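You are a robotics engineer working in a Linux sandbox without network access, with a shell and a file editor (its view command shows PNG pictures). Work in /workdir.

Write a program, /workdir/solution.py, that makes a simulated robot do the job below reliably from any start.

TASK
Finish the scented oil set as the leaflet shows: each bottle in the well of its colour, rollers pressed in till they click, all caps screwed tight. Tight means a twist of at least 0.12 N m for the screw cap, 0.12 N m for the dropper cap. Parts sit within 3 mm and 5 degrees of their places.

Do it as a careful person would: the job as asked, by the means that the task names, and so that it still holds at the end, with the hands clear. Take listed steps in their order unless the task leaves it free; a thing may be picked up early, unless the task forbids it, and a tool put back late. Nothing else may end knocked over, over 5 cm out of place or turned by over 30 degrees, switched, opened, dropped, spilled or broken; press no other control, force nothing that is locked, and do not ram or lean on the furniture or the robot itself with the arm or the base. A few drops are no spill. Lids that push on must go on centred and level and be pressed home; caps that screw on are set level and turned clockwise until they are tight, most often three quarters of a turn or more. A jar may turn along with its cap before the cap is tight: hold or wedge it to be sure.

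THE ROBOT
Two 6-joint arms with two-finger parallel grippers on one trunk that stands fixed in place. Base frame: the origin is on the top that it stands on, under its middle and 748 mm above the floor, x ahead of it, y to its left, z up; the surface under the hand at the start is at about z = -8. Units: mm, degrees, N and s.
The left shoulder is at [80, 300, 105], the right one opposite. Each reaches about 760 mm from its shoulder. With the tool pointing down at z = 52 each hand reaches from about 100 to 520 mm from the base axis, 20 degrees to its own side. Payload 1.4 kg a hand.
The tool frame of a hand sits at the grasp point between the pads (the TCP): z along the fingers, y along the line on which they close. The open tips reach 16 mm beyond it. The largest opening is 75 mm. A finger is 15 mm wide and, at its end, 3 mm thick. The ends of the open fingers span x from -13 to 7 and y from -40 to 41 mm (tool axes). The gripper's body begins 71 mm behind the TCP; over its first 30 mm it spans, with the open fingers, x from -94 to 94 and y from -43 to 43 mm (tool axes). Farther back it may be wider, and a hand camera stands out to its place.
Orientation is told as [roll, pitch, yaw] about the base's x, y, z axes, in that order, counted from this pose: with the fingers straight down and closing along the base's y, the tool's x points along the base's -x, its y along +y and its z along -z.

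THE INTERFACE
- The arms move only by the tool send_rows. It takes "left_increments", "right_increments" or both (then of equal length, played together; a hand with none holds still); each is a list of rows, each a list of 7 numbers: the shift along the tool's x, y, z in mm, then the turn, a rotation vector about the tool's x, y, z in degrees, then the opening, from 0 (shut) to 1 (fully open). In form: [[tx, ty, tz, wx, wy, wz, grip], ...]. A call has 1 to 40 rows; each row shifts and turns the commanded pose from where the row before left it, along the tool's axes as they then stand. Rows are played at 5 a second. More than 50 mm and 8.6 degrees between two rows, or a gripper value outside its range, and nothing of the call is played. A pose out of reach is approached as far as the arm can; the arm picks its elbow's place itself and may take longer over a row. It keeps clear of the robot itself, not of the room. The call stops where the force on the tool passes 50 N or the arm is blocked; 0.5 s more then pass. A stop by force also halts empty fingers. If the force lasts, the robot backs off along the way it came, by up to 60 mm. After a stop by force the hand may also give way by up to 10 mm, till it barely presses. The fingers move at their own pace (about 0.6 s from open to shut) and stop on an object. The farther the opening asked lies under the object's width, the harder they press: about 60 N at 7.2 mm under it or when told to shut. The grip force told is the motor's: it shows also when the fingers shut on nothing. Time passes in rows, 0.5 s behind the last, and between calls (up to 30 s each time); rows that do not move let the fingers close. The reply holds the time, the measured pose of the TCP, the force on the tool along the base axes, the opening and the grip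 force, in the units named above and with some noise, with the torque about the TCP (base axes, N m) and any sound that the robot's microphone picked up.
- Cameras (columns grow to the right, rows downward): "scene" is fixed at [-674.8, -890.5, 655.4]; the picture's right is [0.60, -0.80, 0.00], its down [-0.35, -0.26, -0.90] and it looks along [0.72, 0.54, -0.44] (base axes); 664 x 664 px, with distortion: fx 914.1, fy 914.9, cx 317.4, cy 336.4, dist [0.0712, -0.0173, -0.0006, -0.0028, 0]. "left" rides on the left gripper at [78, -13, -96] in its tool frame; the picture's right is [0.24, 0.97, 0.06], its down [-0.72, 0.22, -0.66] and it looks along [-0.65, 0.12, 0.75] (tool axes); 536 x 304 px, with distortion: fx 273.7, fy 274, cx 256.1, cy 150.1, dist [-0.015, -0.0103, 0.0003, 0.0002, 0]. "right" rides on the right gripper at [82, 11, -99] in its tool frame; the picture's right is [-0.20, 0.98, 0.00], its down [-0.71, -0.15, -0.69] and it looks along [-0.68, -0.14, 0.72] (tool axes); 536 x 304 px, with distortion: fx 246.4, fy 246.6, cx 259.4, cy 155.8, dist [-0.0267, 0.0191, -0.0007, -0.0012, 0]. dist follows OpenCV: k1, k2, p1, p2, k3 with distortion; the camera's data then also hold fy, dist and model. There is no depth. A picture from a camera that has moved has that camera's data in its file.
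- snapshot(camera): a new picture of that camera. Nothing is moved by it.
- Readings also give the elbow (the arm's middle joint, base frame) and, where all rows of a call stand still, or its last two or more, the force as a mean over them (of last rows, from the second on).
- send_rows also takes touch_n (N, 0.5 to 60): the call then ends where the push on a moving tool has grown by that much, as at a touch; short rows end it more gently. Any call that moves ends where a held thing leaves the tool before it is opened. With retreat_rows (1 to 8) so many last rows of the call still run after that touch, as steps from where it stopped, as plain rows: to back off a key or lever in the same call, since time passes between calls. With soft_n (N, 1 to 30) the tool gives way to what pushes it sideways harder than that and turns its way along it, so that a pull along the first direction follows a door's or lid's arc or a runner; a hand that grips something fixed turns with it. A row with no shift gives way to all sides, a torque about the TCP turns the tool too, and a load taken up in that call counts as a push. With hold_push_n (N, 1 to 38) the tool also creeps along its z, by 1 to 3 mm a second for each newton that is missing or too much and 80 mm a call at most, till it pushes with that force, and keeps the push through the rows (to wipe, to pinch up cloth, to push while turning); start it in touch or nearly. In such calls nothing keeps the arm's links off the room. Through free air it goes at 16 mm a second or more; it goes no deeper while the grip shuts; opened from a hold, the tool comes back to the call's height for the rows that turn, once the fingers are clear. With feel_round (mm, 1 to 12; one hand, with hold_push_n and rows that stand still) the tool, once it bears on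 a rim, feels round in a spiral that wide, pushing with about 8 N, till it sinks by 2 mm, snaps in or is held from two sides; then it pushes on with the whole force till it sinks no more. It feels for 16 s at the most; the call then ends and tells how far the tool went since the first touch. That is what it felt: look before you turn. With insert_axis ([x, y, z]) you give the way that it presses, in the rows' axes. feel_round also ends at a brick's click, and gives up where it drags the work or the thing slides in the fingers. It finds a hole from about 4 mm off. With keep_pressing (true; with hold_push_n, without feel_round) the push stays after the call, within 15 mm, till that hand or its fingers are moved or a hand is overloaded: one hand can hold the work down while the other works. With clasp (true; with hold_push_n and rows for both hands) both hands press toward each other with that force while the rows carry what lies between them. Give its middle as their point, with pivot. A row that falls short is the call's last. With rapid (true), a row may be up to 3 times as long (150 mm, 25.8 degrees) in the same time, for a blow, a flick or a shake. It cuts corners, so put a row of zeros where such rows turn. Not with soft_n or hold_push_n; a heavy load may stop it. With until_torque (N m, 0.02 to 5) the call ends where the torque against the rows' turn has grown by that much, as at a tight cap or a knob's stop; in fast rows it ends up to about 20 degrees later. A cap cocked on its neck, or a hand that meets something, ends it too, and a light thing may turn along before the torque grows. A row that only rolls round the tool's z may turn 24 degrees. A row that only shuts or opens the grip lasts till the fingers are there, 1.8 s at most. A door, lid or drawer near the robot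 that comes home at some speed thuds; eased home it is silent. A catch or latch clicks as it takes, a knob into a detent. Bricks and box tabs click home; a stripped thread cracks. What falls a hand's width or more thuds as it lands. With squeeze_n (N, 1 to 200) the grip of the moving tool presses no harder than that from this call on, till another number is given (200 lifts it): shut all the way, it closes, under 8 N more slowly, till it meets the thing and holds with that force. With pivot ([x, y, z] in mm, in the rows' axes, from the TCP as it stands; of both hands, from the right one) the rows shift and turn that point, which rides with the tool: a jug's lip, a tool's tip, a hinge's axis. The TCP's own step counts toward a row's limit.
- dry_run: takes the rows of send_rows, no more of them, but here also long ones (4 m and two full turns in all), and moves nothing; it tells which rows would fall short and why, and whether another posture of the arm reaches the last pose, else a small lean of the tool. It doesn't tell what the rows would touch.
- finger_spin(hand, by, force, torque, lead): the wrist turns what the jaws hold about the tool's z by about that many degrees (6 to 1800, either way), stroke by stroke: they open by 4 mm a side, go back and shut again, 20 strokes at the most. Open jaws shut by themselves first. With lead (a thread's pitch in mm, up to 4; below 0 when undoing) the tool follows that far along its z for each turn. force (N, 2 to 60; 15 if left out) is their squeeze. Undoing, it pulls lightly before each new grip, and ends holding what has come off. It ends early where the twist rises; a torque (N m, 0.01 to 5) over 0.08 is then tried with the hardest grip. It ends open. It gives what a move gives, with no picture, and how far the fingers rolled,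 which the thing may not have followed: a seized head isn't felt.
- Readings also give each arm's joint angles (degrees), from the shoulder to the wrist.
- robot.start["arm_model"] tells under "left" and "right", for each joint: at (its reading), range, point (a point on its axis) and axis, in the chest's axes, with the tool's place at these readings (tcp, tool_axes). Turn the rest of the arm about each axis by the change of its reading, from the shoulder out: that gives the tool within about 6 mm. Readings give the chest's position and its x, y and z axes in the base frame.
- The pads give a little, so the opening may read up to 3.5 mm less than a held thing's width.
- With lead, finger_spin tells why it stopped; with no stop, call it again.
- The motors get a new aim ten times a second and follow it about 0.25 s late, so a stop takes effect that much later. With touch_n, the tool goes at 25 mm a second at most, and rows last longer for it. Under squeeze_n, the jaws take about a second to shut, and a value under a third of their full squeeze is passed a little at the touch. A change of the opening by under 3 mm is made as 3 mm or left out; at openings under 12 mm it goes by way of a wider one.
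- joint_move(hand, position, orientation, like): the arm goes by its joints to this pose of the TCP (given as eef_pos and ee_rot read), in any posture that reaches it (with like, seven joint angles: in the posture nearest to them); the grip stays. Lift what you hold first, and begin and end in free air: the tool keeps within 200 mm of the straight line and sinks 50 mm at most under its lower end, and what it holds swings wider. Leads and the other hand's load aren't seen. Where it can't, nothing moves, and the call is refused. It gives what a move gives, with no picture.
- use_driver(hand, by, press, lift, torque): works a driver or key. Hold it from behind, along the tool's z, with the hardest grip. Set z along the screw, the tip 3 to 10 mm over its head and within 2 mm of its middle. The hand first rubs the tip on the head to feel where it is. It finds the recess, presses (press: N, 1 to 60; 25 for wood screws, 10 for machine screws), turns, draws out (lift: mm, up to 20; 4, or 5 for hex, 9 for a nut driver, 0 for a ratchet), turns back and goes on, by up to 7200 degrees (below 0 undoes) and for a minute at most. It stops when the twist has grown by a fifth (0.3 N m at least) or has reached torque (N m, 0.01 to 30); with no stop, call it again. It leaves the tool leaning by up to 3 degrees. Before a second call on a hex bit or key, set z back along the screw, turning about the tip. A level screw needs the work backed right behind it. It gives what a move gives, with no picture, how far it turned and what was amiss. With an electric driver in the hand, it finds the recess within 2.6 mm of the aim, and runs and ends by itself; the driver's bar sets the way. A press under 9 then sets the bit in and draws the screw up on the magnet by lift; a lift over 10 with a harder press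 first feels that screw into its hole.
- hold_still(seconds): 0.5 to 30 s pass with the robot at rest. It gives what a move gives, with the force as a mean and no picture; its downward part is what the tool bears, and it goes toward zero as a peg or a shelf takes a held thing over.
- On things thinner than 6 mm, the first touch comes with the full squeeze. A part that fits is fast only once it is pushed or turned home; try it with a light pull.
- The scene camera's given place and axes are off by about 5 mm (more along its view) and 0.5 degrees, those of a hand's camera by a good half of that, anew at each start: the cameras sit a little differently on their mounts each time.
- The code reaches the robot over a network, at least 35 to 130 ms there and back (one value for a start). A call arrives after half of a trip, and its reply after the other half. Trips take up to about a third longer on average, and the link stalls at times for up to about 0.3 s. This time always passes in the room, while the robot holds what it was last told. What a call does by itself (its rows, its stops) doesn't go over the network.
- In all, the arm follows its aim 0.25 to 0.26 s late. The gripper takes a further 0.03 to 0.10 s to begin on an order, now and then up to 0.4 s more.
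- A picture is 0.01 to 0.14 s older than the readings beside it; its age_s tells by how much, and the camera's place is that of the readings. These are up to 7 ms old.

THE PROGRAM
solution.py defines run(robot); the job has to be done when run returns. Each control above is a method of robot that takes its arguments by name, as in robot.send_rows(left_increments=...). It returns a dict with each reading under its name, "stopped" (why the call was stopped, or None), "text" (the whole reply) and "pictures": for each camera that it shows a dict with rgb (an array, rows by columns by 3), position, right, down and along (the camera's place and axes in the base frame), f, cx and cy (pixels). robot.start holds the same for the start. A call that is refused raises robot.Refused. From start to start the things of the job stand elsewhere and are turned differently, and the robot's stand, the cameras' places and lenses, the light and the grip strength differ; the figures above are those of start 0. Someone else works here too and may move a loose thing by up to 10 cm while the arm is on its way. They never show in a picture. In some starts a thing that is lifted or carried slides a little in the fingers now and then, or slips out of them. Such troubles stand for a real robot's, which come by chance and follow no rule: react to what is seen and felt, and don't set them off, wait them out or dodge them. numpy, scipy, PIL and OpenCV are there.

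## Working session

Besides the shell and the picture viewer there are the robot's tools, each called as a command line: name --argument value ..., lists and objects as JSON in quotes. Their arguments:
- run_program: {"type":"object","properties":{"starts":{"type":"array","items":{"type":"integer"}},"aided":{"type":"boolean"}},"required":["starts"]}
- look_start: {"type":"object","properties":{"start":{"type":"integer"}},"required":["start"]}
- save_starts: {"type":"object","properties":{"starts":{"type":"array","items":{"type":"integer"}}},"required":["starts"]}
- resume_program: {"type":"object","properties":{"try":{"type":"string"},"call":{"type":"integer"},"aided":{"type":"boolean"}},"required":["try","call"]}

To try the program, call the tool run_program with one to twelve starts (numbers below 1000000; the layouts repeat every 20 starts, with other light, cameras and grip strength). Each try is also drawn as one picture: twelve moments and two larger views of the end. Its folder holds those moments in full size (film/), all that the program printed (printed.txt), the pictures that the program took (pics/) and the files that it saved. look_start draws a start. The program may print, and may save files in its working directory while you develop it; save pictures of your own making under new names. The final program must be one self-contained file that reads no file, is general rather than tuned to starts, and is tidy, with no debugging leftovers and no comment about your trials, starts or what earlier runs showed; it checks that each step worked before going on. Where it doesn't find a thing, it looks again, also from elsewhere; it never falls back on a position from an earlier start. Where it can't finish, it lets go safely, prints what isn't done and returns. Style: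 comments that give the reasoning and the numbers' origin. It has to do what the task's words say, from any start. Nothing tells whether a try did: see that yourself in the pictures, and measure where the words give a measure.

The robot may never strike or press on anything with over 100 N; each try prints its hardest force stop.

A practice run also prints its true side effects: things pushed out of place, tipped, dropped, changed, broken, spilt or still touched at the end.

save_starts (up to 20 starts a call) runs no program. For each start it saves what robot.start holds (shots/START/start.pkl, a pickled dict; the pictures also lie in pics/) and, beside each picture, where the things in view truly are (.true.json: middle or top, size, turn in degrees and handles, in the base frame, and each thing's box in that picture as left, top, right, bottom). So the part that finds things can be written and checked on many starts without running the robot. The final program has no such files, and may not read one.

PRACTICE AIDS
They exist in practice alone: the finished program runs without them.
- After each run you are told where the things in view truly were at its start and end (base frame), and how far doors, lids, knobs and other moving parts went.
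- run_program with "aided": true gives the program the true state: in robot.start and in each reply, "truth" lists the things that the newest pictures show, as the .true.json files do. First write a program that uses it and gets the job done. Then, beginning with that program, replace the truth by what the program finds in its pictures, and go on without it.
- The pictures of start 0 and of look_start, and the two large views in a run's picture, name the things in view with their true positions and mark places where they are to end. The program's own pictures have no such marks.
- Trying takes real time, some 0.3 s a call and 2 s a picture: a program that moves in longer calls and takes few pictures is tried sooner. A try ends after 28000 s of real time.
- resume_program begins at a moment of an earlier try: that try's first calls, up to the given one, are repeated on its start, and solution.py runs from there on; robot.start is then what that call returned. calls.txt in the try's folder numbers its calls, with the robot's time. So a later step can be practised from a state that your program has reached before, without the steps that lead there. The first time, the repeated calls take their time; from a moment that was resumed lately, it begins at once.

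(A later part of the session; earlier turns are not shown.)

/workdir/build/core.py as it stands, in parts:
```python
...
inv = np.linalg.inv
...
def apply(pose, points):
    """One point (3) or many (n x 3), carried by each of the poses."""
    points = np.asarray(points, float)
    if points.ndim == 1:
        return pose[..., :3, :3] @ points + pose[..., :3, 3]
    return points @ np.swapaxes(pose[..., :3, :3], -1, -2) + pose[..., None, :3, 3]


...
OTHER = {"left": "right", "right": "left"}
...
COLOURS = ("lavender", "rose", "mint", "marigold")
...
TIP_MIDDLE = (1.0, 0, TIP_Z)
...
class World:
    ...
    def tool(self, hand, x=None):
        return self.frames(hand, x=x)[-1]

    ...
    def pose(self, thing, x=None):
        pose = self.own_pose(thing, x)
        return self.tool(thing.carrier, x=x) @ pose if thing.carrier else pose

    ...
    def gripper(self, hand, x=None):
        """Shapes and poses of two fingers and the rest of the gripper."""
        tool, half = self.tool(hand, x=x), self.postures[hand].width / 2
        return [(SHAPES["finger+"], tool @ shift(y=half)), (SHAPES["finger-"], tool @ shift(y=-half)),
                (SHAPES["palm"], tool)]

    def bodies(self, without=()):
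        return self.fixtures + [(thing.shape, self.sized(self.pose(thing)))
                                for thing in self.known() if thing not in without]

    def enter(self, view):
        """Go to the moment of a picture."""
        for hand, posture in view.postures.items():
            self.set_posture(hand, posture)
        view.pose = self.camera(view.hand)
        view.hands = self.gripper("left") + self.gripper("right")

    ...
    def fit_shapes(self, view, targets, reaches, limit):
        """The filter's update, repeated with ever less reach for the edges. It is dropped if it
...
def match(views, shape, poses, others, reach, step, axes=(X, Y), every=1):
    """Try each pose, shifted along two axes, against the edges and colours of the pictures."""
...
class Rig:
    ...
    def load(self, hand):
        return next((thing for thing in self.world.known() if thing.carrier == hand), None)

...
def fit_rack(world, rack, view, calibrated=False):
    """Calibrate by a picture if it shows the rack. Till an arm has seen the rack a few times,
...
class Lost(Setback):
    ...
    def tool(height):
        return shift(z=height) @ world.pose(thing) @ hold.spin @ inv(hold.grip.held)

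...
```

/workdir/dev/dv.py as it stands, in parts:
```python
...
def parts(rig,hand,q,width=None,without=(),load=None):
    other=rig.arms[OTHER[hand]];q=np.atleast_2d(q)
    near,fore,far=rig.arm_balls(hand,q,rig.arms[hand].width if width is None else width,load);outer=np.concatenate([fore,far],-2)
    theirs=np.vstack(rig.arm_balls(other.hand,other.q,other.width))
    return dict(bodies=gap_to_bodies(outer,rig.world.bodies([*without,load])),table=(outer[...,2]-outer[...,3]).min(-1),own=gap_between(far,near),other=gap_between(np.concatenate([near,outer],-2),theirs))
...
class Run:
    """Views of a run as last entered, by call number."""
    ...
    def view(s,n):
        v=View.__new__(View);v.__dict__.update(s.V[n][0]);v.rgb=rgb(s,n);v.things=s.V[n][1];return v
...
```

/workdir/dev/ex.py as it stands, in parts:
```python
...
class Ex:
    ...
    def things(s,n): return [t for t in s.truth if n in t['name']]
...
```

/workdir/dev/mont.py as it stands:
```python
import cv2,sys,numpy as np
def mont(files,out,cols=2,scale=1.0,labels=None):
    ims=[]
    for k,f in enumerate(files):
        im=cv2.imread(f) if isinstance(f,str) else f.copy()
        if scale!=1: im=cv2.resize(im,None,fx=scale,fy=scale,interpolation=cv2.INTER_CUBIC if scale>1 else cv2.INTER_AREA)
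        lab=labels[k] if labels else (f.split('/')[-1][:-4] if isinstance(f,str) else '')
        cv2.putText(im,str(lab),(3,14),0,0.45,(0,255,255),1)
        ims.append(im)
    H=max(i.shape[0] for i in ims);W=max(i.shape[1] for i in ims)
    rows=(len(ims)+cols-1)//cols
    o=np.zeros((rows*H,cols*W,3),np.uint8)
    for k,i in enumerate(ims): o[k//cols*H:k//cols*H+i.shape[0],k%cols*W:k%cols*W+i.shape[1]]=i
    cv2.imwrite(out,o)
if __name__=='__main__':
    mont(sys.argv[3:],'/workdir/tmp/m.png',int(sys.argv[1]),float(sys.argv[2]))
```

View /workdir/tmp/a.png

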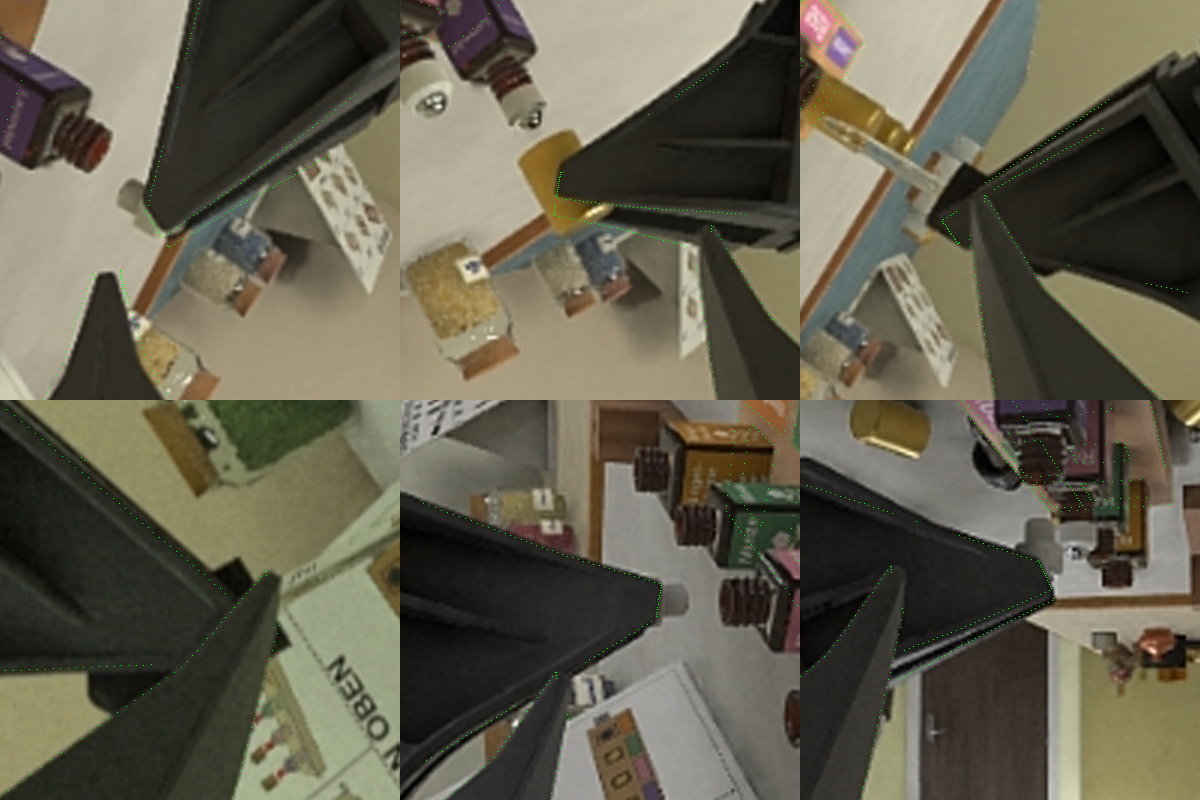

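```bash
cd /workdir && cat > tmp/qcal2.py <<'EOF'
import sys;sys.path[:0]=['/workdir/build','/workdir/dev']
import core
from dv import *
def ff(w,view,hand,reach):
    x,c=w.x.copy(),w.cov.copy();w.enter(view);parts,targets=w.gripper(hand),[];view.hands=w.gripper(OTHER[hand])
    before=apply(inv(view.pose)@w.tool(hand),TIP_MIDDLE);sc=[]
    for k in (0,1):
        (shape,pose),others=parts[k],[parts[1-k],parts[2],*w.bodies()]
        found=match([view],shape,pose[None],others,reach or 2,.5,view.pose[:3,:2].T)
        if found.score>.3: targets.append((shape,lambda x,k=k:w.gripper(hand,x)[k][1],others+view.hands,found.pose if reach else None))
    if not targets: return '      --      '
    w.fit_shapes(view,targets,(4,4,3,2,1.5),1e9);after=apply(inv(view.pose)@w.tool(hand),TIP_MIDDLE)
    w.x,w.cov=x,c;return '%4.1f %4.1f (%3.0f)'%(*(after-before)[:2],w.surprise)
def one(d):
    R=Run(d);w=pickle.load(open(f'tmp/cal_build_{d}.pkl','rb'));rack=w.things[0];last=-9
    for n in sorted(R.V):
        held=[t for t in R.V[n][1] if t[2] and t[2]!=R.V[n][0]['hand'] and t[1][2,2]>.85 and t[0] not in COLOURS]
        if not held or n<last+20: continue
        last=n;v=R.view(n);h=held[0][2];x,c=w.x.copy(),w.cov.copy();ok=fit_rack(w,rack,v,True)
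        print(d[-2:],'%4d'%n,*[ff(w,v,h,r) for r in (6,3,2,0)],sep=' | ');w.x,w.cov=x,c
for d in sys.argv[1:]: one(d)
EOF
python3 tmp/qcal2.py 037_start52 036_start32 037_start46 036_start22 037_start58 037_start40 2>&1 | cut -c1-220
```

```text
52 |  595 | -2.3  0.4 (  8) | -2.3  0.4 (  8) | -2.3  0.4 (  8) | -1.7  0.3 (  5)
52 |  675 |  0.9 -2.5 ( 12) | -1.8  0.1 (  5) | -1.7  0.0 (  5) | -1.3 -0.3 (  3)
52 |  751 | -1.4  0.8 (  5) | -1.4  0.8 (  5) | -1.4  0.8 (  5) | -1.1  0.4 (  3)
52 |  822 | -0.8  1.7 ( 20) | -0.8  1.7 ( 20) | -0.8  1.7 ( 20) | -0.3 -0.1 (  1)
52 |  924 | -0.6  1.1 (  9) | -0.6  1.1 (  9) | -0.6  1.1 (  9) | -0.6  1.1 (  7)
32 |  657 | -1.3 -2.3 ( 36) | -1.9 -0.8 ( 13) | -1.9 -0.8 ( 13) |  0.0 -1.5 ( 12)
32 |  720 | -1.6 -1.5 ( 17) |  0.1 -2.1 ( 24) |  0.1 -2.1 ( 24) |  0.6 -1.6 ( 14)
32 |  815 | -2.3 -1.8 ( 23) | -2.3 -1.8 ( 23) | -2.3 -1.8 ( 23) | -2.2 -1.8 ( 23)
32 |  971 | -2.2 -0.2 ( 18) | -2.2 -0.2 ( 18) | -2.2 -0.2 ( 18) | -2.1 -0.3 ( 17)
32 | 1022 | -2.7  0.1 ( 26) | -2.7  0.1 ( 26) | -2.6  0.0 ( 26) | -2.6  0.0 ( 26)
32 | 1147 | -0.3 -0.1 (  1) | -0.3 -0.1 (  1) | -0.3 -0.1 (  1) | -0.4 -0.0 (  1)
32 | 1180 |  1.0 -1.6 (  9) |  1.0 -1.6 (  9) |  1.0 -1.6 (  9) |  1.0 -1.6 (  9)
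32 | 1472 | -0.7 -1.1 (  9) | -0.7 -1.0 (  8) | -0.7 -1.1 (  9) | -0.7 -0.9 (  7)
32 | 1732 | -1.9 -0.9 ( 20) | -1.9 -0.9 ( 20) | -1.9 -0.9 ( 20) | -1.9 -0.8 ( 21)
32 | 1945 | -1.3  0.8 (  6) | -1.5  0.4 (  6) | -1.4  0.7 (  6) | -1.7 -0.9 ( 10)
46 |  568 |  2.4 -0.0 ( 23) |  2.4 -0.0 ( 23) |  0.2 -0.7 (  2) |  0.7 -0.5 (  3)
46 |  647 | -1.4  1.2 ( 14) | -1.4  1.1 ( 13) | -1.5  1.2 ( 15) |  0.6  0.0 (  3)
46 |  767 | -0.7  1.0 (  4) | -0.7  1.0 (  4) | -0.7  1.0 (  4) | -0.6  1.0 (  3)
46 |  856 |  0.4 -0.5 (  2) |  0.4 -0.5 (  2) |  0.4 -0.5 (  2) |  0.4 -0.5 (  2)
46 | 1025 |  0.8  0.9 (  5) |  0.8  0.9 (  5) |  0.8  0.9 (  5) |  0.8  0.5 (  3)
46 | 1280 | -1.2  1.1 (  9) | -1.1  1.2 (  9) | -1.1  1.2 (  9) | -1.1  1.2 (  9)
46 | 1483 |  0.3 -0.9 (  6) |  0.3 -0.9 (  6) |  0.3 -0.9 (  6) |  0.3 -0.9 (  6)
22 |  415 | -0.7 -0.5 (  4) | -0.7 -0.5 (  4) | -0.7 -0.5 (  4) |  1.7 -0.1 ( 11)
22 |  494 |  0.2  0.0 (  0) |  0.2  0.0 (  0) |  0.2  0.0 (  0) |  0.2  0.0 (  0)
22 |  610 | -0.5 -0.6 (  3) | -0.5 -0.6 (  3) | -0.5 -0.6 (  3) | -0.5 -0.6 (  3)
22 |  683 |  1.4  0.7 ( 10) |  1.4  0.7 ( 10) |  1.4  0.7 ( 10) |  1.3  0.6 (  8)
22 | 1043 |  1.5 -0.3 (  3) | -1.4 -0.4 (  4) | -1.5 -0.4 (  4) | -1.5 -0.4 (  4)
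22 | 1202 |  3.5  0.2 ( 44) |  1.0 -1.8 ( 12) |  1.0 -1.8 ( 12) |  2.1  0.6 ( 21)
58 |  458 | -2.2  0.1 ( 21) | -2.2  0.1 ( 21) | -2.2  0.1 ( 21) | -2.2  0.1 ( 21)
58 |  575 |  0.6  0.6 (  3) |  0.6  0.6 (  3) |  0.6  0.6 (  3) |  0.6  0.6 (  3)
58 |  720 | -2.5 -0.3 ( 40) | -2.4 -0.3 ( 38) | -2.1 -0.4 ( 28) | -1.7 -0.5 ( 18)
58 |  794 | -0.3 -0.2 (  0) | -0.3 -0.2 (  0) | -0.3 -0.1 (  1) | -0.5  0.3 (  1)
58 |  989 | -1.0  0.2 (  6) | -1.0  0.2 (  6) | -1.0  0.2 (  6) | -1.0  0.2 (  6)
58 | 1421 | -1.5  0.7 (  5) | -1.5  0.7 (  5) | -1.5  0.7 (  5) | -1.5  0.7 (  5)
40 |  513 |  1.6  2.2 ( 19) |  0.8  1.2 (  6) |  0.8  1.2 (  6) |  0.9  1.3 (  7)
40 |  762 | -0.5  1.6 (  6) | -0.5  1.6 (  6) | -0.5  1.6 (  6) | -0.4  1.4 (  5)
40 |  835 |  2.1  0.7 (  9) |  2.1  0.7 (  9) |  2.1  0.7 (  9) |  1.9  0.6 (  8)
40 |  989 |  0.5  0.6 (  3) |  0.5  0.6 (  3) |  0.5  0.6 (  3) |  0.5  0.6 (  3)
40 | 1223 | -1.1 -1.6 ( 10) | -1.1 -1.6 ( 10) | -1.1 -1.6 ( 10) | -1.1 -1.6 ( 10)
40 | 1421 |  1.5 -1.3 (  9) |  1.5 -1.3 (  9) |  1.5 -1.3 (  9) |  1.2 -1.1 (  7)
```

```bash
cd /workdir && sed -e 's/t\[1\]\[2,2\]>.85/t[1][2,2]<=.85/; s/n<last+20/n<last+1/' tmp/qcal2.py > tmp/qcal4.py && python3 tmp/qcal4.py 037_start52 036_start32 037_start46 036_start22 037_start58 037_start40 2>&1 | cut -c1-60 | awk '{printf "%s%s", $0, (NR%2? "   #   ":"\n")}' | head -50
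```

```text
52 |  583 | -0.3  0.9 (  4) | -0.3  0.9 (  4) | -0.3  0.9 (    #   52 |  585 | -0.6  1.1 (  3) | -0.6  1.1 (  3) | -0.6  1.1 ( 
52 |  587 |  0.8  1.5 (  6) |  1.1  1.9 (  9) |  0.8  1.4 (    #   52 |  664 | -1.6  1.6 ( 11) |  1.1  1.2 (  6) |  1.1  1.2 ( 
52 |  666 | -0.1  3.0 ( 12) | -0.1  3.0 ( 12) |  1.8  0.4 (    #   52 |  668 |  0.6  1.8 (  8) |  0.5  1.7 (  8) |  0.4  1.5 ( 
52 |  740 | -0.9  2.2 ( 12) |  0.5 -0.6 (  1) |  0.5 -0.6 (    #   52 |  742 | -0.3  0.8 (  4) | -0.2  0.8 (  4) | -0.2  0.8 ( 
52 |  744 | -0.5  4.4 ( 27) |  0.2  0.9 (  1) |  0.2  0.9 (    #   52 |  811 | -1.4  2.6 ( 19) | -1.3  2.5 ( 18) |  0.0 -0.6 ( 
52 |  813 | -0.4  1.0 (  5) | -0.3  1.0 (  5) | -0.3  1.0 (    #   52 |  815 | -1.3  2.3 ( 13) | -1.3  2.3 ( 13) | -0.3  0.6 ( 
52 |  867 | -1.5  2.2 ( 17) | -1.4  2.1 ( 15) | -1.4  2.1 (    #   52 |  869 | -0.5  0.6 (  4) | -0.5  0.6 (  4) | -0.5  0.6 ( 
52 |  871 |  0.8  3.2 ( 25) |  0.8  3.2 ( 25) |  1.0  1.2 (    #   52 |  913 | -0.6  1.3 (  4) | -0.6  1.3 (  4) | -0.6  1.3 ( 
52 |  915 |  0.3  3.3 ( 14) |  0.3  3.2 ( 13) |  2.2  0.5 (    #   52 |  917 |  0.7  1.9 (  7) |  0.7  1.8 (  7) |  0.6  1.6 ( 
32 |  646 |  1.1  0.3 (  3) |  0.7  0.5 (  1) |  0.7  0.5 (    #   32 |  648 | -0.1 -0.1 (  4) | -0.1 -0.1 (  4) | -0.1 -0.1 ( 
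32 |  650 |  1.9  2.3 ( 14) |  1.9  2.3 ( 14) |  1.9  2.2 (    #   32 |  709 |  0.6  1.0 (  3) |  0.6  1.0 (  3) |  0.6  1.0 ( 
32 |  711 |  0.1 -0.2 (  1) |  0.1 -0.2 (  1) |  0.1 -0.2 (    #   32 |  713 |  2.3  2.3 ( 15) |  2.3  2.3 ( 15) |  2.3  2.3 ( 
32 |  804 |  0.7  1.3 (  3) |  1.7  0.7 (  3) |  1.7  0.8 (    #   32 |  806 |  0.1  0.6 (  3) |  0.1  0.6 (  3) |  0.1  0.6 ( 
32 |  808 |  1.4  0.8 (  3) |  1.4  0.8 (  3) |  1.4  0.8 (    #   32 |  960 |  0.2  2.1 (  8) |  0.1  2.0 (  7) |  0.1  2.1 ( 
32 |  962 |  1.9 -0.3 ( 13) |  1.9 -0.3 ( 13) |  1.8 -0.9 (    #   32 |  964 |  0.6 -0.6 (  4) |  0.6 -0.6 (  4) |  0.6 -0.6 ( 
32 | 1011 |  1.0  1.7 (  9) |  1.0  1.6 (  9) |  1.2  1.7 (    #   32 | 1013 |  2.7  0.6 ( 14) |  1.9  1.1 ( 14) |  1.9  1.1 ( 
32 | 1015 |  0.1  2.1 (  7) |  0.1  2.1 (  7) |  0.2  2.0 (    #   32 | 1135 | -0.1  2.0 (  9) | -0.1  2.0 (  9) | -0.1  2.0 ( 
32 | 1137 |  0.4  0.9 (  3) |  0.4  0.9 (  3) |  0.4  0.9 (    #   32 | 1139 | -3.6 -2.8 ( 33) |  1.8  0.5 (  4) |  1.7  0.5 ( 
32 | 1169 |  1.9  1.7 ( 10) |  1.9  1.7 ( 10) |  1.9  1.7 (    #   32 | 1171 |  0.5  1.6 (  4) |  0.8  0.9 (  2) |  0.8  0.9 ( 
32 | 1173 |  1.7 -0.7 ( 10) |  1.7 -0.7 ( 10) |  1.7 -0.7 (    #   32 | 1250 |  1.9 -0.6 (  8) |  1.9 -0.6 (  8) |  2.0 -0.5 ( 
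32 | 1252 | -1.6  2.5 ( 28) | -1.6  2.4 ( 27) |  2.3  1.0 (    #   32 | 1254 |  1.3  1.2 ( 10) |  1.3  1.2 ( 10) |  1.3  1.2 ( 
32 | 1460 |  1.1  1.9 ( 12) |  1.1  2.0 ( 12) |  1.2  2.0 (    #   32 | 1462 |  1.7 -0.8 (  7) |  1.8 -0.8 (  7) |  1.8 -0.8 ( 
32 | 1464 |  0.1  0.3 (  0) |  0.1  0.3 (  0) |  0.1  0.3 (    #   32 | 1721 |  1.0  2.1 ( 11) |  1.0  2.1 ( 12) |  1.1  2.1 ( 
32 | 1723 |  1.6 -0.1 (  7) |  1.9  0.4 ( 10) |  1.1 -0.8 (    #   32 | 1725 |  0.8  0.9 (  2) |  0.8  0.9 (  2) |  0.8  0.9 ( 
32 | 1934 |  1.0 -1.2 (  5) |  1.0  1.5 (  7) |  1.0  1.5 (    #   32 | 1936 |  2.8  2.0 ( 14) |  2.8  2.0 ( 14) |  0.2  0.7 ( 
32 | 1938 |  0.9  0.3 (  1) |  0.9  0.3 (  1) |  0.8  0.4 (    #   46 |  557 | -2.6 -0.8 ( 24) | -2.6 -0.8 ( 24) | -1.4  0.7 ( 
46 |  559 | -0.8  1.9 (  9) | -0.8  1.9 (  9) | -0.7  1.9 (    #   46 |  561 |  0.2  0.6 (  4) |  0.2  0.6 (  4) |  0.2  0.6 ( 
46 |  635 |  0.0  0.7 (  2) | -0.0  0.7 (  2) |  1.3 -1.5 (    #   46 |  637 | -1.1  2.0 (  9) | -1.1  2.0 (  9) | -1.1  2.0 ( 
46 |  639 | -0.2  0.5 (  4) | -0.2  0.5 (  4) | -0.2  0.5 (    #   46 |  756 | -0.6  1.6 ( 11) | -0.6  1.6 ( 11) | -0.6  1.6 ( 
46 |  758 | -0.3 -0.1 (  2) | -0.3 -0.1 (  2) | -0.3 -0.1 (    #   46 |  760 | -0.4  0.2 (  9) | -0.4  0.2 (  9) | -0.4  0.2 ( 
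46 |  845 | -1.3  3.9 ( 42) | -1.0  2.2 ( 15) | -0.9  2.1 (    #   46 |  847 | -1.2  0.3 ( 12) | -1.2  0.3 ( 12) | -0.8  0.6 ( 
46 |  849 | -0.2  0.8 (  3) | -0.2  0.8 (  3) | -0.2  0.8 (    #   46 | 1014 |  0.5  1.4 ( 10) |  0.5  1.4 ( 10) |  0.5  1.4 ( 
46 | 1016 |  0.9  1.3 ( 10) |  0.7  1.2 (  8) |  0.1  0.7 (    #   46 | 1018 |  0.4 -0.1 (  6) |  0.2  0.5 (  4) |  0.2  0.5 ( 
46 | 1176 |  0.9  3.6 ( 38) | -2.7 -0.3 ( 22) |  1.5 -0.8 (    #   46 | 1178 | -1.3  1.0 ( 16) | -1.3  1.1 ( 14) | -1.2  1.1 ( 
46 | 1180 | -0.0  0.1 ( 10) | -0.0  0.1 (  9) | -0.0  0.1 (    #   46 | 1191 | -0.6  1.9 ( 13) | -0.7  2.0 ( 13) | -0.7  2.0 ( 
46 | 1193 | -0.1  0.6 (  1) | -0.1  0.6 (  1) | -0.1  0.6 (    #   46 | 1195 |  0.2  0.7 (  4) |  0.2  0.7 (  4) |  0.2  0.7 ( 
46 | 1269 |  1.0  0.9 (  6) |  1.0  0.9 (  6) |  1.0  0.9 (    #   46 | 1271 | -0.6 -0.2 (  3) | -0.6 -0.2 (  3) |  1.0  1.1 ( 
46 | 1273 |  0.1 -0.0 (  1) |  0.1 -0.0 (  1) |  0.1 -0.0 (    #   46 | 1472 | -1.4 -2.7 ( 33) | -1.5 -2.5 ( 31) | -0.6  1.5 ( 
46 | 1474 |  0.1  1.3 ( 11) |  0.1  1.3 ( 11) |  0.0  1.1 (    #   46 | 1476 | -0.6  1.0 (  6) | -0.6  1.0 (  6) | -0.4 -0.2 ( 
22 |  404 |  0.3  1.1 (  5) |  0.3  1.1 (  5) |  0.3  1.1 (    #   22 |  406 |  0.3 -0.3 (  1) |  0.3 -0.3 (  1) |  0.1 -0.5 ( 
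22 |  408 | -0.6  1.1 (  4) | -0.7  0.0 (  2) | -0.7 -0.1 (    #   22 |  483 |  2.4 -0.1 ( 16) |  2.4 -0.1 ( 16) | -1.7  0.1 ( 
22 |  485 |  1.4 -0.2 (  4) |  1.4 -0.2 (  4) |  1.4 -0.2 (    #   22 |  487 |  0.3  0.5 (  2) |  0.4  0.5 (  2) |  0.4  0.5 ( 
22 |  599 | -0.2  1.4 (  4) | -0.2  1.4 (  4) | -0.2  1.3 (    #   22 |  601 |  1.4  1.5 (  9) |  1.4  1.5 (  9) |  1.4  1.5 ( 
22 |  603 |  1.7  2.5 ( 12) |  1.7  2.5 ( 12) |  1.6  2.5 (    #   22 |  672 | -0.8  1.6 ( 12) | -0.7  1.4 ( 11) | -0.7  1.4 ( 
22 |  674 |  0.9  0.3 (  9) |  0.8  0.4 (  9) |  0.9  0.4 (    #   22 |  676 | -0.8  1.7 ( 12) | -0.8  1.7 ( 12) | -0.8  1.7 ( 
22 |  831 | -1.8 -1.6 ( 13) | -1.8 -1.6 ( 13) | -1.8 -1.6 (    #   22 |  833 | -0.6  1.4 (  9) | -0.6  1.4 (  9) | -0.6  1.4 ( 
22 |  835 |  0.2 -0.3 (  0) |  0.2 -0.3 (  0) |  0.2 -0.3 (    #   22 | 1032 |  0.9  0.9 (  4) |  0.9  0.9 (  4) |  0.9  0.9 ( 
22 | 1034 |  1.5  1.3 (  7) |  1.5  1.3 (  7) |  1.5  1.3 (    #   22 | 1036 |  2.0  1.5 ( 14) |  2.0  1.7 ( 15) |  2.0  1.7 ( 
22 | 1191 | -2.0 -0.7 ( 15) | -2.0 -0.7 ( 15) | -2.0 -0.7 (    #   22 | 1193 | -0.0 -0.4 (  1) |  0.3 -0.6 (  4) |  0.3 -0.6 ( 
22 | 1195 | -1.2 -0.5 (  5) | -0.7  0.3 (  2) | -0.1  0.4 (    #   58 |  447 | -0.9  2.5 ( 18) |  2.5  1.8 ( 33) |  2.9  1.6 ( 
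```

```bash
cd /workdir && cat src/j_fasten.py src/k_job.py
```

```text
# ----------------------------------------------------------------------------------------
# Pressing and screwing, with a grip from straight above: the wrist is too soft for it aslant.
# ----------------------------------------------------------------------------------------
FULL_SQUEEZE = 200  # N; this lifts the limit
MOST_PUSH = 42  # N: push fits take up to 32, friction takes some, and the robot stops at 50
TIGHT = 2 * 0.12  # N m: twice what is asked, as the reading scatters by 0.03
PITCH, THREAD = 2.1, 7.3  # mm that a cap sinks in one turn, and in all
SPIN_STEP = 6  # degrees a row


def stack_of(world, thing):
    """A bottle with all that is on it."""
    return [other for other in world.known() if other.kind not in ("rack", "holder")
            and norm((world.middle(other) - world.middle(thing))[:2]) < 10]


def upright_stroke(rig, thing):
    """The holds of the hand that can turn a thing farthest, clockwise as seen from above.
    Their merit is the room that the joints have left for pushing."""
    world, strokes = rig.world, []
    grip = side_grip(thing.kind, world.scale, 0, 11)
    spins = turn("z", -np.arange(0, 720, SPIN_STEP))
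    tools = world.pose(thing) @ spins @ inv(grip.held)
    for hand, arm in rig.arms.items():
        upright, q = world.joints(hand, tools), rig.leaned(hand, tools)
        good = (joint_room(upright) > -4) & (joint_room(q) > 0.2) & (np.abs(q[:, 5]) < JOINT_HIGH[5] - 3)
        if good.any():
            good[good] = rig.clearance(hand, q[good], grip.opening, stack_of(world, thing)) > 6
        merits = np.minimum(joint_room(upright), joint_room(upright + arm.lead_for(-MOST_PUSH * Z, TIP_MIDDLE, q)))
        for run in np.split(np.arange(len(good)), np.nonzero(~good)[0]):
            worth = np.sum(good[run] * np.minimum(joint_room(upright[run]) + 6, 12)) if len(run) else 0
            strokes.append((worth, [Hold(merits[k], hand, grip, spins[k]) for k in run if good[k]]))
    stroke = max(strokes, key=lambda stroke: stroke[0])[1]
    log("stroke", len(stroke), stroke and stroke[0].hand, np.round([hold.merit for hold in stroke[::6]]))  # DEV
    if len(stroke) < 5:
        raise NoWay(f"no grip from above on the {thing.kind}")
    return stroke


def press_in(rig, thing):
    """Push a roller ever harder, till it is heard to snap in."""
    world, hold = rig.world, max(upright_stroke(rig, thing), key=lambda hold: hold.merit)
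    arm = rig.arms[hold.hand]
    approach(rig, thing, hold)
    close_on(rig, thing, hold, FULL_SQUEEZE)
    tool = world.tool(hold.hand)

    def push(force):
        tool[2, 3] = world.tool(hold.hand)[2, 3]
        q = rig.leaned(hold.hand, tool)
        arm.send([q + arm.droop + arm.lead_for(-force * Z, TIP_MIDDLE, q)])
        log("  press", force, rig.miss(hold.hand, tool, TIP_MIDDLE)[:2], tool[2, 3], arm.force, arm.sounds)  # DEV

    for force in np.linspace(3, MOST_PUSH, 14):
        push(force)
        if rig.heard("snap"):
            break
    for share in (1, 0.6, 0.3, 0):  # the arm is bent, and has to straighten before it lets go
        push(share * force)
    let_go(rig, hold.hand)
    if not rig.heard("snap"):
        raise Setback("the roller didn't click")


def twist(rig, thing, hold, angles):
    """Take the hand through angles about a cap's axis, clockwise from a hold, with a light push.
    Returns the torque that is read against it."""
    world, arm = rig.world, rig.arms[hold.hand]
    tools = world.pose(thing) @ turn("z", -np.array(angles)) @ hold.spin @ inv(hold.grip.held)
    tools[:, 2, 3] = world.tool(hold.hand)[2, 3]
    path = rig.leaned(hold.hand, tools)
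    arm.follow(list(path), push=arm.lead_for(-3 * Z, TIP_MIDDLE, path), contact=None)
    return arm.moment[2]


def screw_on(rig, thing, tight_height):
    """Turn a cap stroke by stroke, with a grip that slips before it can strip the thread. Once
    the torque rises, go on in small steps with the full grip. The square well holds the bottle."""
    world, stroke = rig.world, upright_stroke(rig, thing)
    hold, span = stroke[0], SPIN_STEP * (len(stroke) - 1)
    arm, idle, torques, turned, snug_at = rig.arms[hold.hand], [0.07] * 3, [0, 0], 0, -np.inf
    approach(rig, thing, hold)
    while turned < 1.5 * 360 * THREAD / PITCH:
        angle = squeeze = 0
        while angle < span and np.mean(torques[-2:]) < TIGHT:
            snug = turned + angle < snug_at + 12
            wanted = FULL_SQUEEZE if snug or turned > 360 * THREAD / PITCH else CARRY_SQUEEZE + 5
            if squeeze < wanted:
                close_on(rig, thing, hold, squeeze := wanted)
            angles = np.minimum(angle + (np.array([2]) if snug else SPIN_STEP * np.arange(1, 5)), span)
            reading, angle = twist(rig, thing, hold, angles), angles[-1]
            torques.append(reading - np.median(idle))  # what the free cap reads is the wrist's friction
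            if torques[-1] > 0.07:
                snug_at = turned + angle
            else:
                idle.append(reading)
            if snug and len(torques) > 16 and np.percentile(torques[-16:], 20) > 0.65 * TIGHT:
                torques += [TIGHT] * 2  # the pads slip, but well over what is asked
        log("  stroke", turned, angle, arm.width, np.median(idle), (100 * np.array(torques[-24:])).astype(int) if snug_at > turned else "", arm.sounds)  # DEV
        turned += angle
        pose = world.pose(thing)
        pose[2, 3] = max(pose[2, 3] - world.scale * PITCH * angle / 360, tight_height)
        world.put(thing, pose, ON_BOTTLE)
        if np.mean(torques[-2:]) >= TIGHT:
            return let_go(rig, hold.hand)
        relax(rig, hold.hand)
        arm.grip(hold.grip.opening)
        tools = np.array([pose @ back.spin @ inv(hold.grip.held) for back in stroke[::-1]])
        arm.follow(list(rig.leaned(hold.hand, tools)))
        rig.settle(hold.hand, tools[-1], (1, 1, 1.5, 2.5, 2.5, 4), TIP_MIDDLE)
    raise Setback(f"the {thing.kind} doesn't get tight")


# ----------------------------------------------------------------------------------------
# The job, in the leaflet's order: bottles, rollers, screw caps, dropper cap.
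# ----------------------------------------------------------------------------------------
PARTS = {**dict.fromkeys(COLOURS, 1), "cap": 3, "dropper": 1, "roller": 3}  # big ones are sought first
# Heights over a bottle's foot at which a part first meets it, rests loosely, and is home.
HEIGHTS = {"roller": (76, 69.3, 68), "cap": (77.3, 63.3, 63.3 - THREAD), "dropper": (122, 67.8, 67.8 - THREAD)}
STUCK = {"bottle": 2.5, "roller": 6, "cap": 4, "dropper": 4}  # higher over its rest, a part is put in anew
IN_WELL = [0.35, 0.35, 0.1, 0.2, 0.2, 1.2]  # the play of a bottle in its well
TRIES = 14  # for each part, regrips included


class Job:
    def __init__(self, robot):
        self.rig = Rig(robot)
        self.world = self.rig.world
        self.troubles = (Setback, robot.Refused, ValueError)  # the last: from NaN joints, out of reach
        self.todo = {"bottle": list(COLOURS), "roller": list(COLOURS[:3]),
                     "cap": list(COLOURS[:3]), "dropper": ["marigold"]}
        self.rack, self.wells, self.bottles = None, {}, {}
        self.loose = []  # the parts that aren't in place yet
        self.placed = {}  # the others, by step and colour
        self.carry, self.deliveries = None, 0  # the plan for what is in a hand, and the tries with that grip

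    def survey(self):
        world, (self.rack, views) = self.world, calibrate(self.rig)
        plain = table_maps(views, [], ["table"])["table"]
        world.fixtures += find_leaflet(views)
        world.table = free_table(plain, world.pose(self.rack), world.bodies())
        find_holder(world, views)
        self.wells = read_labels(world, self.rack, views)
        self.loose = [world.add(kind) for kind, count in PARTS.items() for _ in range(count)]
        self.bottles = {thing.kind: thing for thing in self.loose if thing.kind in COLOURS}
        self.persist(lambda: self.find_parts(views))
        world.table = free_table(plain, world.pose(self.rack), world.bodies())  # the parts explain more of it

    def find_parts(self, views):
        """What isn't found now is sought again when its turn comes."""
        kinds = [[thing for thing in self.loose if thing.kind == kind] for kind in PARTS]
        if missing := [things for things in kinds if not find(self.rig, things, views, off_table=False)]:
            views = views + views_into_corners(self.rig)
        for things in missing:
            find(self.rig, things, views)
        return True

    def seat(self, step, colour):
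        scale = self.world.scale
        if step == "bottle":
            return Seat(self.rack, shift(*scale * self.wells[colour]), scale * (RACK_TOP - WELL_FLOOR))
        meets, rests, _ = scale * np.array(HEIGHTS[step])
        return Seat(self.bottles[colour], shift(z=rests), meets - rests)

    def loosen(self, colour):
        """A bottle that has been touched may have shifted within its well's play."""
        self.world.put(self.bottles[colour], self.world.pose(self.bottles[colour]), IN_WELL)

    def in_the_way(self, colour):
        """The loose parts that lie in or over a bottle's well."""
        world, foot = self.world, seat_pose(self.world, self.seat("bottle", colour))[:3, 3]
        shaft = row_of_balls(foot + 8 * Z, foot + 60 * Z, world.scale * GRIP_PLACES[colour][0][3], 4)
        return [thing for thing in world.known() if thing in self.loose and thing.kind != colour
                and gap_to_bodies(shaft[None], [(thing.shape, world.sized(world.pose(thing)))]) < 0]

    def seek(self, step, things):
        """Find what is needed next. A part that was lost over a seat may have dropped into it."""
        for thing in sorted(things, key=lambda thing: thing.last_seen is None):
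            if thing.anchor is not None or thing.last_seen is None and any(
                    other.anchor is not None and other.kind == thing.kind for other in things):
                continue
            for colour in self.todo[step] if thing.last_seen is not None else []:
                near = norm((seat_pose(self.world, self.seat(step, colour))[:3, 3] - thing.last_seen)[:2]) < 30
                if near and thing.kind in (step, colour) and self.sight(thing, step, colour) is not None:
                    return self.place(thing, step, colour)
            find_again(self.rig, [thing])

    def take(self, step):
        """Pick up whichever part is easiest, or first what blocks a well."""
        rig = self.rig
        things = [thing for thing in self.loose if thing.kind == step or step == "bottle" and thing.kind in COLOURS]
        self.seek(step, things)
        if any(thing not in self.loose for thing in things):
            return
        rig.park_both()
        self.deliveries = 0
        for colour in self.todo["bottle"]:
            if blocking := self.in_the_way(colour):
                sunk = blocking[0].kind == "roller" and self.world.middle(blocking[0])[2] < RACK_TOP
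                self.carry = None if sunk else plan_aside(rig, blocking)
                if not self.carry:
                    half = self.world.scale * dict(WELLS)[self.wells[colour][1]]
                    self.carry = dig_out(rig, blocking[0], self.seat("bottle", colour), half)
                    return
                break
        else:
            seats = {colour: self.seat(step, colour) for colour in self.todo[step]}
            options = [(thing, colour) for thing in things for colour in seats
                       if thing.anchor is not None and thing.kind in (step, colour)]
            if not options:
                raise Setback(f"no {step} was found")
            self.carry = plan_carry(rig, options, seats, self.loose)
        pick_up(rig, self.carry.thing, self.carry.take)

    def place(self, thing, step, colour):
        self.loose.remove(thing)
        self.placed[step, colour] = thing

    def deliver(self, step):
        """Take the held part to its place, or to where it can be gripped better."""
        rig, world, carry, thing = self.rig, self.world, self.carry, self.carry.thing
        self.deliveries += 1
        check_held(rig, thing, carry.take)
        if thing.kind not in COLOURS and (carry.colour or self.deliveries > 1):
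            inspect(rig, thing)
        seats = {colour: self.seat(step, colour) for colour in self.todo[step]
                 if carry.colour and thing.kind in (step, colour) and self.deliveries <= 3}
        self.carry = carry._replace(spare=None)  # a second try goes elsewhere
        carry = plan_delivery(rig, carry, seats, seat_pose(world, self.seat(step, self.todo[step][0])))
        rig.forget_sounds()
        seat = seats[carry.colour] if carry.colour else table_seat(world, self.rack, carry.spare)
        put_down(rig, thing, carry.give, seat)
        self.carry = None
        if carry.colour:
            self.place(thing, step, carry.colour)
        let_go(rig, carry.give.hand)
        if not carry.colour:
            world.lose(thing)  # it may roll

    def sight(self, thing, step, colour):
        """Look for a part in its seat. Returns how high it is over where it rests loosely, or None."""
        world = self.world
        if step != "bottle":
            self.loosen(colour)
        seat, scores = self.seat(step, colour), []
        lowest = 0 if step == "bottle" else HEIGHTS[step][2] - HEIGHTS[step][1]
        world.put(thing, seat_pose(world, seat), [0.6, 0.6, 1 if step == "bottle" else 5, 0, 0, 1.5])
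        for view in itertools.islice(views_round(self.rig, world.middle(thing) + 8 * Z, [180, 230, 290], 58), 4):
            if step != "bottle":
                track(world, view, seat.host)
            scores.append(track(world, view, thing) or 0)
            if sum(score > SEEN for score in scores) >= 2 and height_over(world, thing, seat) > lowest - 3:
                self.rig.park_both()
                log("measure", step, colour, height_over(world, thing, seat))  # DEV
                return height_over(world, thing, seat)
        world.lose(thing)
        return None

    def measure(self, step, colour):
        thing = self.placed[step, colour]
        if (height := self.sight(thing, step, colour)) is not None:
            return height
        if step != "bottle":
            self.measure("bottle", colour)  # it may have gone with its bottle
        self.undo(step, colour)
        raise Lost(thing)

    def undo(self, step, colour):
        """Count a part as loose again. What is fast on a bottle goes with it, unseen."""
        self.loose.append(self.placed.pop((step, colour)))
        self.todo[step] += [colour] * (colour not in self.todo[step])
        for rider in HEIGHTS if step == "bottle" else []:
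            if (rider, colour) in self.placed:
                self.world.lose(self.placed[rider, colour])

    def finish(self, step, colour):
        """Press or screw a part home, and make sure that it is."""
        rig, thing = self.rig, self.placed[step, colour]
        height = self.measure(step, colour)
        if height > STUCK[step] and not rig.heard("snap"):
            self.undo(step, colour)
            raise Setback(f"the {step} ({colour}) hasn't gone down")
        if step == "roller" and not rig.heard("snap"):
            press_in(rig, thing)
        if step in ("cap", "dropper"):
            depth = self.world.scale * THREAD
            screw_on(rig, thing, self.world.pose(thing)[2, 3] - height - depth)
            if self.measure(step, colour) > -0.45 * depth:
                raise Setback(f"the {colour} bottle's {step} is tight too high up")
        self.loosen(colour)
        self.todo[step].remove(colour)
        for rider, (_, _, home) in HEIGHTS.items():
            if (rider, colour) in self.placed and self.placed[rider, colour].anchor is None:
                pose = self.world.pose(self.bottles[colour]) @ shift(z=self.world.scale * home)
                self.world.put(self.placed[rider, colour], pose, ON_BOTTLE)

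    def recover(self, trouble, keep=True):
        """Take the hands out of the way. What has gone astray counts as lost; what is still held
        is kept for another try."""
        print(f"Setback: {trouble}")
        log("SETBACK", trouble)  # DEV
        rig, world, astray = self.rig, self.world, getattr(trouble, "thing", None)
        if self.carry and (isinstance(trouble, Slipped) or not keep or not self.carry.thing.carrier):
            astray = self.carry.thing
        if astray in self.loose:
            world.lose(astray)
            self.carry = None
        elif astray in self.bottles.values() and astray.kind not in self.todo["bottle"]:
            self.todo["bottle"].append(astray.kind)
        # The hand that only watched goes first, as it stands in the other's way.
        for hand in sorted(SIDE, key=lambda hand: rig.arms[hand].at_work):
            with contextlib.suppress(*self.troubles):
                if self.carry and rig.load(hand):
                    relax(rig, hand)
                    rig.lift(hand, np.clip(175 - world.tool(hand)[2, 3], 0, 70))
                    continue
                if rig.arms[hand].at_work:
                    let_go(rig, hand)
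                rig.park(hand)

    def advance(self):
        """Do the next thing that is due. Returns whether that has finished a part."""
        step = next(step for step, colours in self.todo.items() if colours)
        colour = next((colour for colour in self.todo[step] if (step, colour) in self.placed), None)
        checkpoint(self, "JOB " + step)  # DEV
        if colour and not self.carry:
            self.finish(step, colour)
            return True
        if not self.carry:
            self.take(step)
        if self.carry:
            self.deliver(step)
        return False

    def persist(self, attempt):
        """Repeat an attempt till it says that it is done."""
        self.rig.setbacks = 0
        for _ in range(TRIES):
            try:
                if attempt():
                    return
            except self.troubles as trouble:
                self.rig.setbacks += 1
                self.recover(trouble)
        raise Setback("too many tries")

    def work(self):
        if self.rack is None:  # DEV
            self.survey()
        while any(self.todo.values()):
            self.persist(self.advance)
        self.rig.park_both()


def run(robot):
    job = Job(robot)
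    try:
        job.work()
    except job.troubles as trouble:
        job.recover(trouble, keep=False)
    left = [f"{step} ({colour})" for step, colours in job.todo.items() for colour in colours]
    print("Not done: " + ", ".join(left) if left else "The set is finished.")
```

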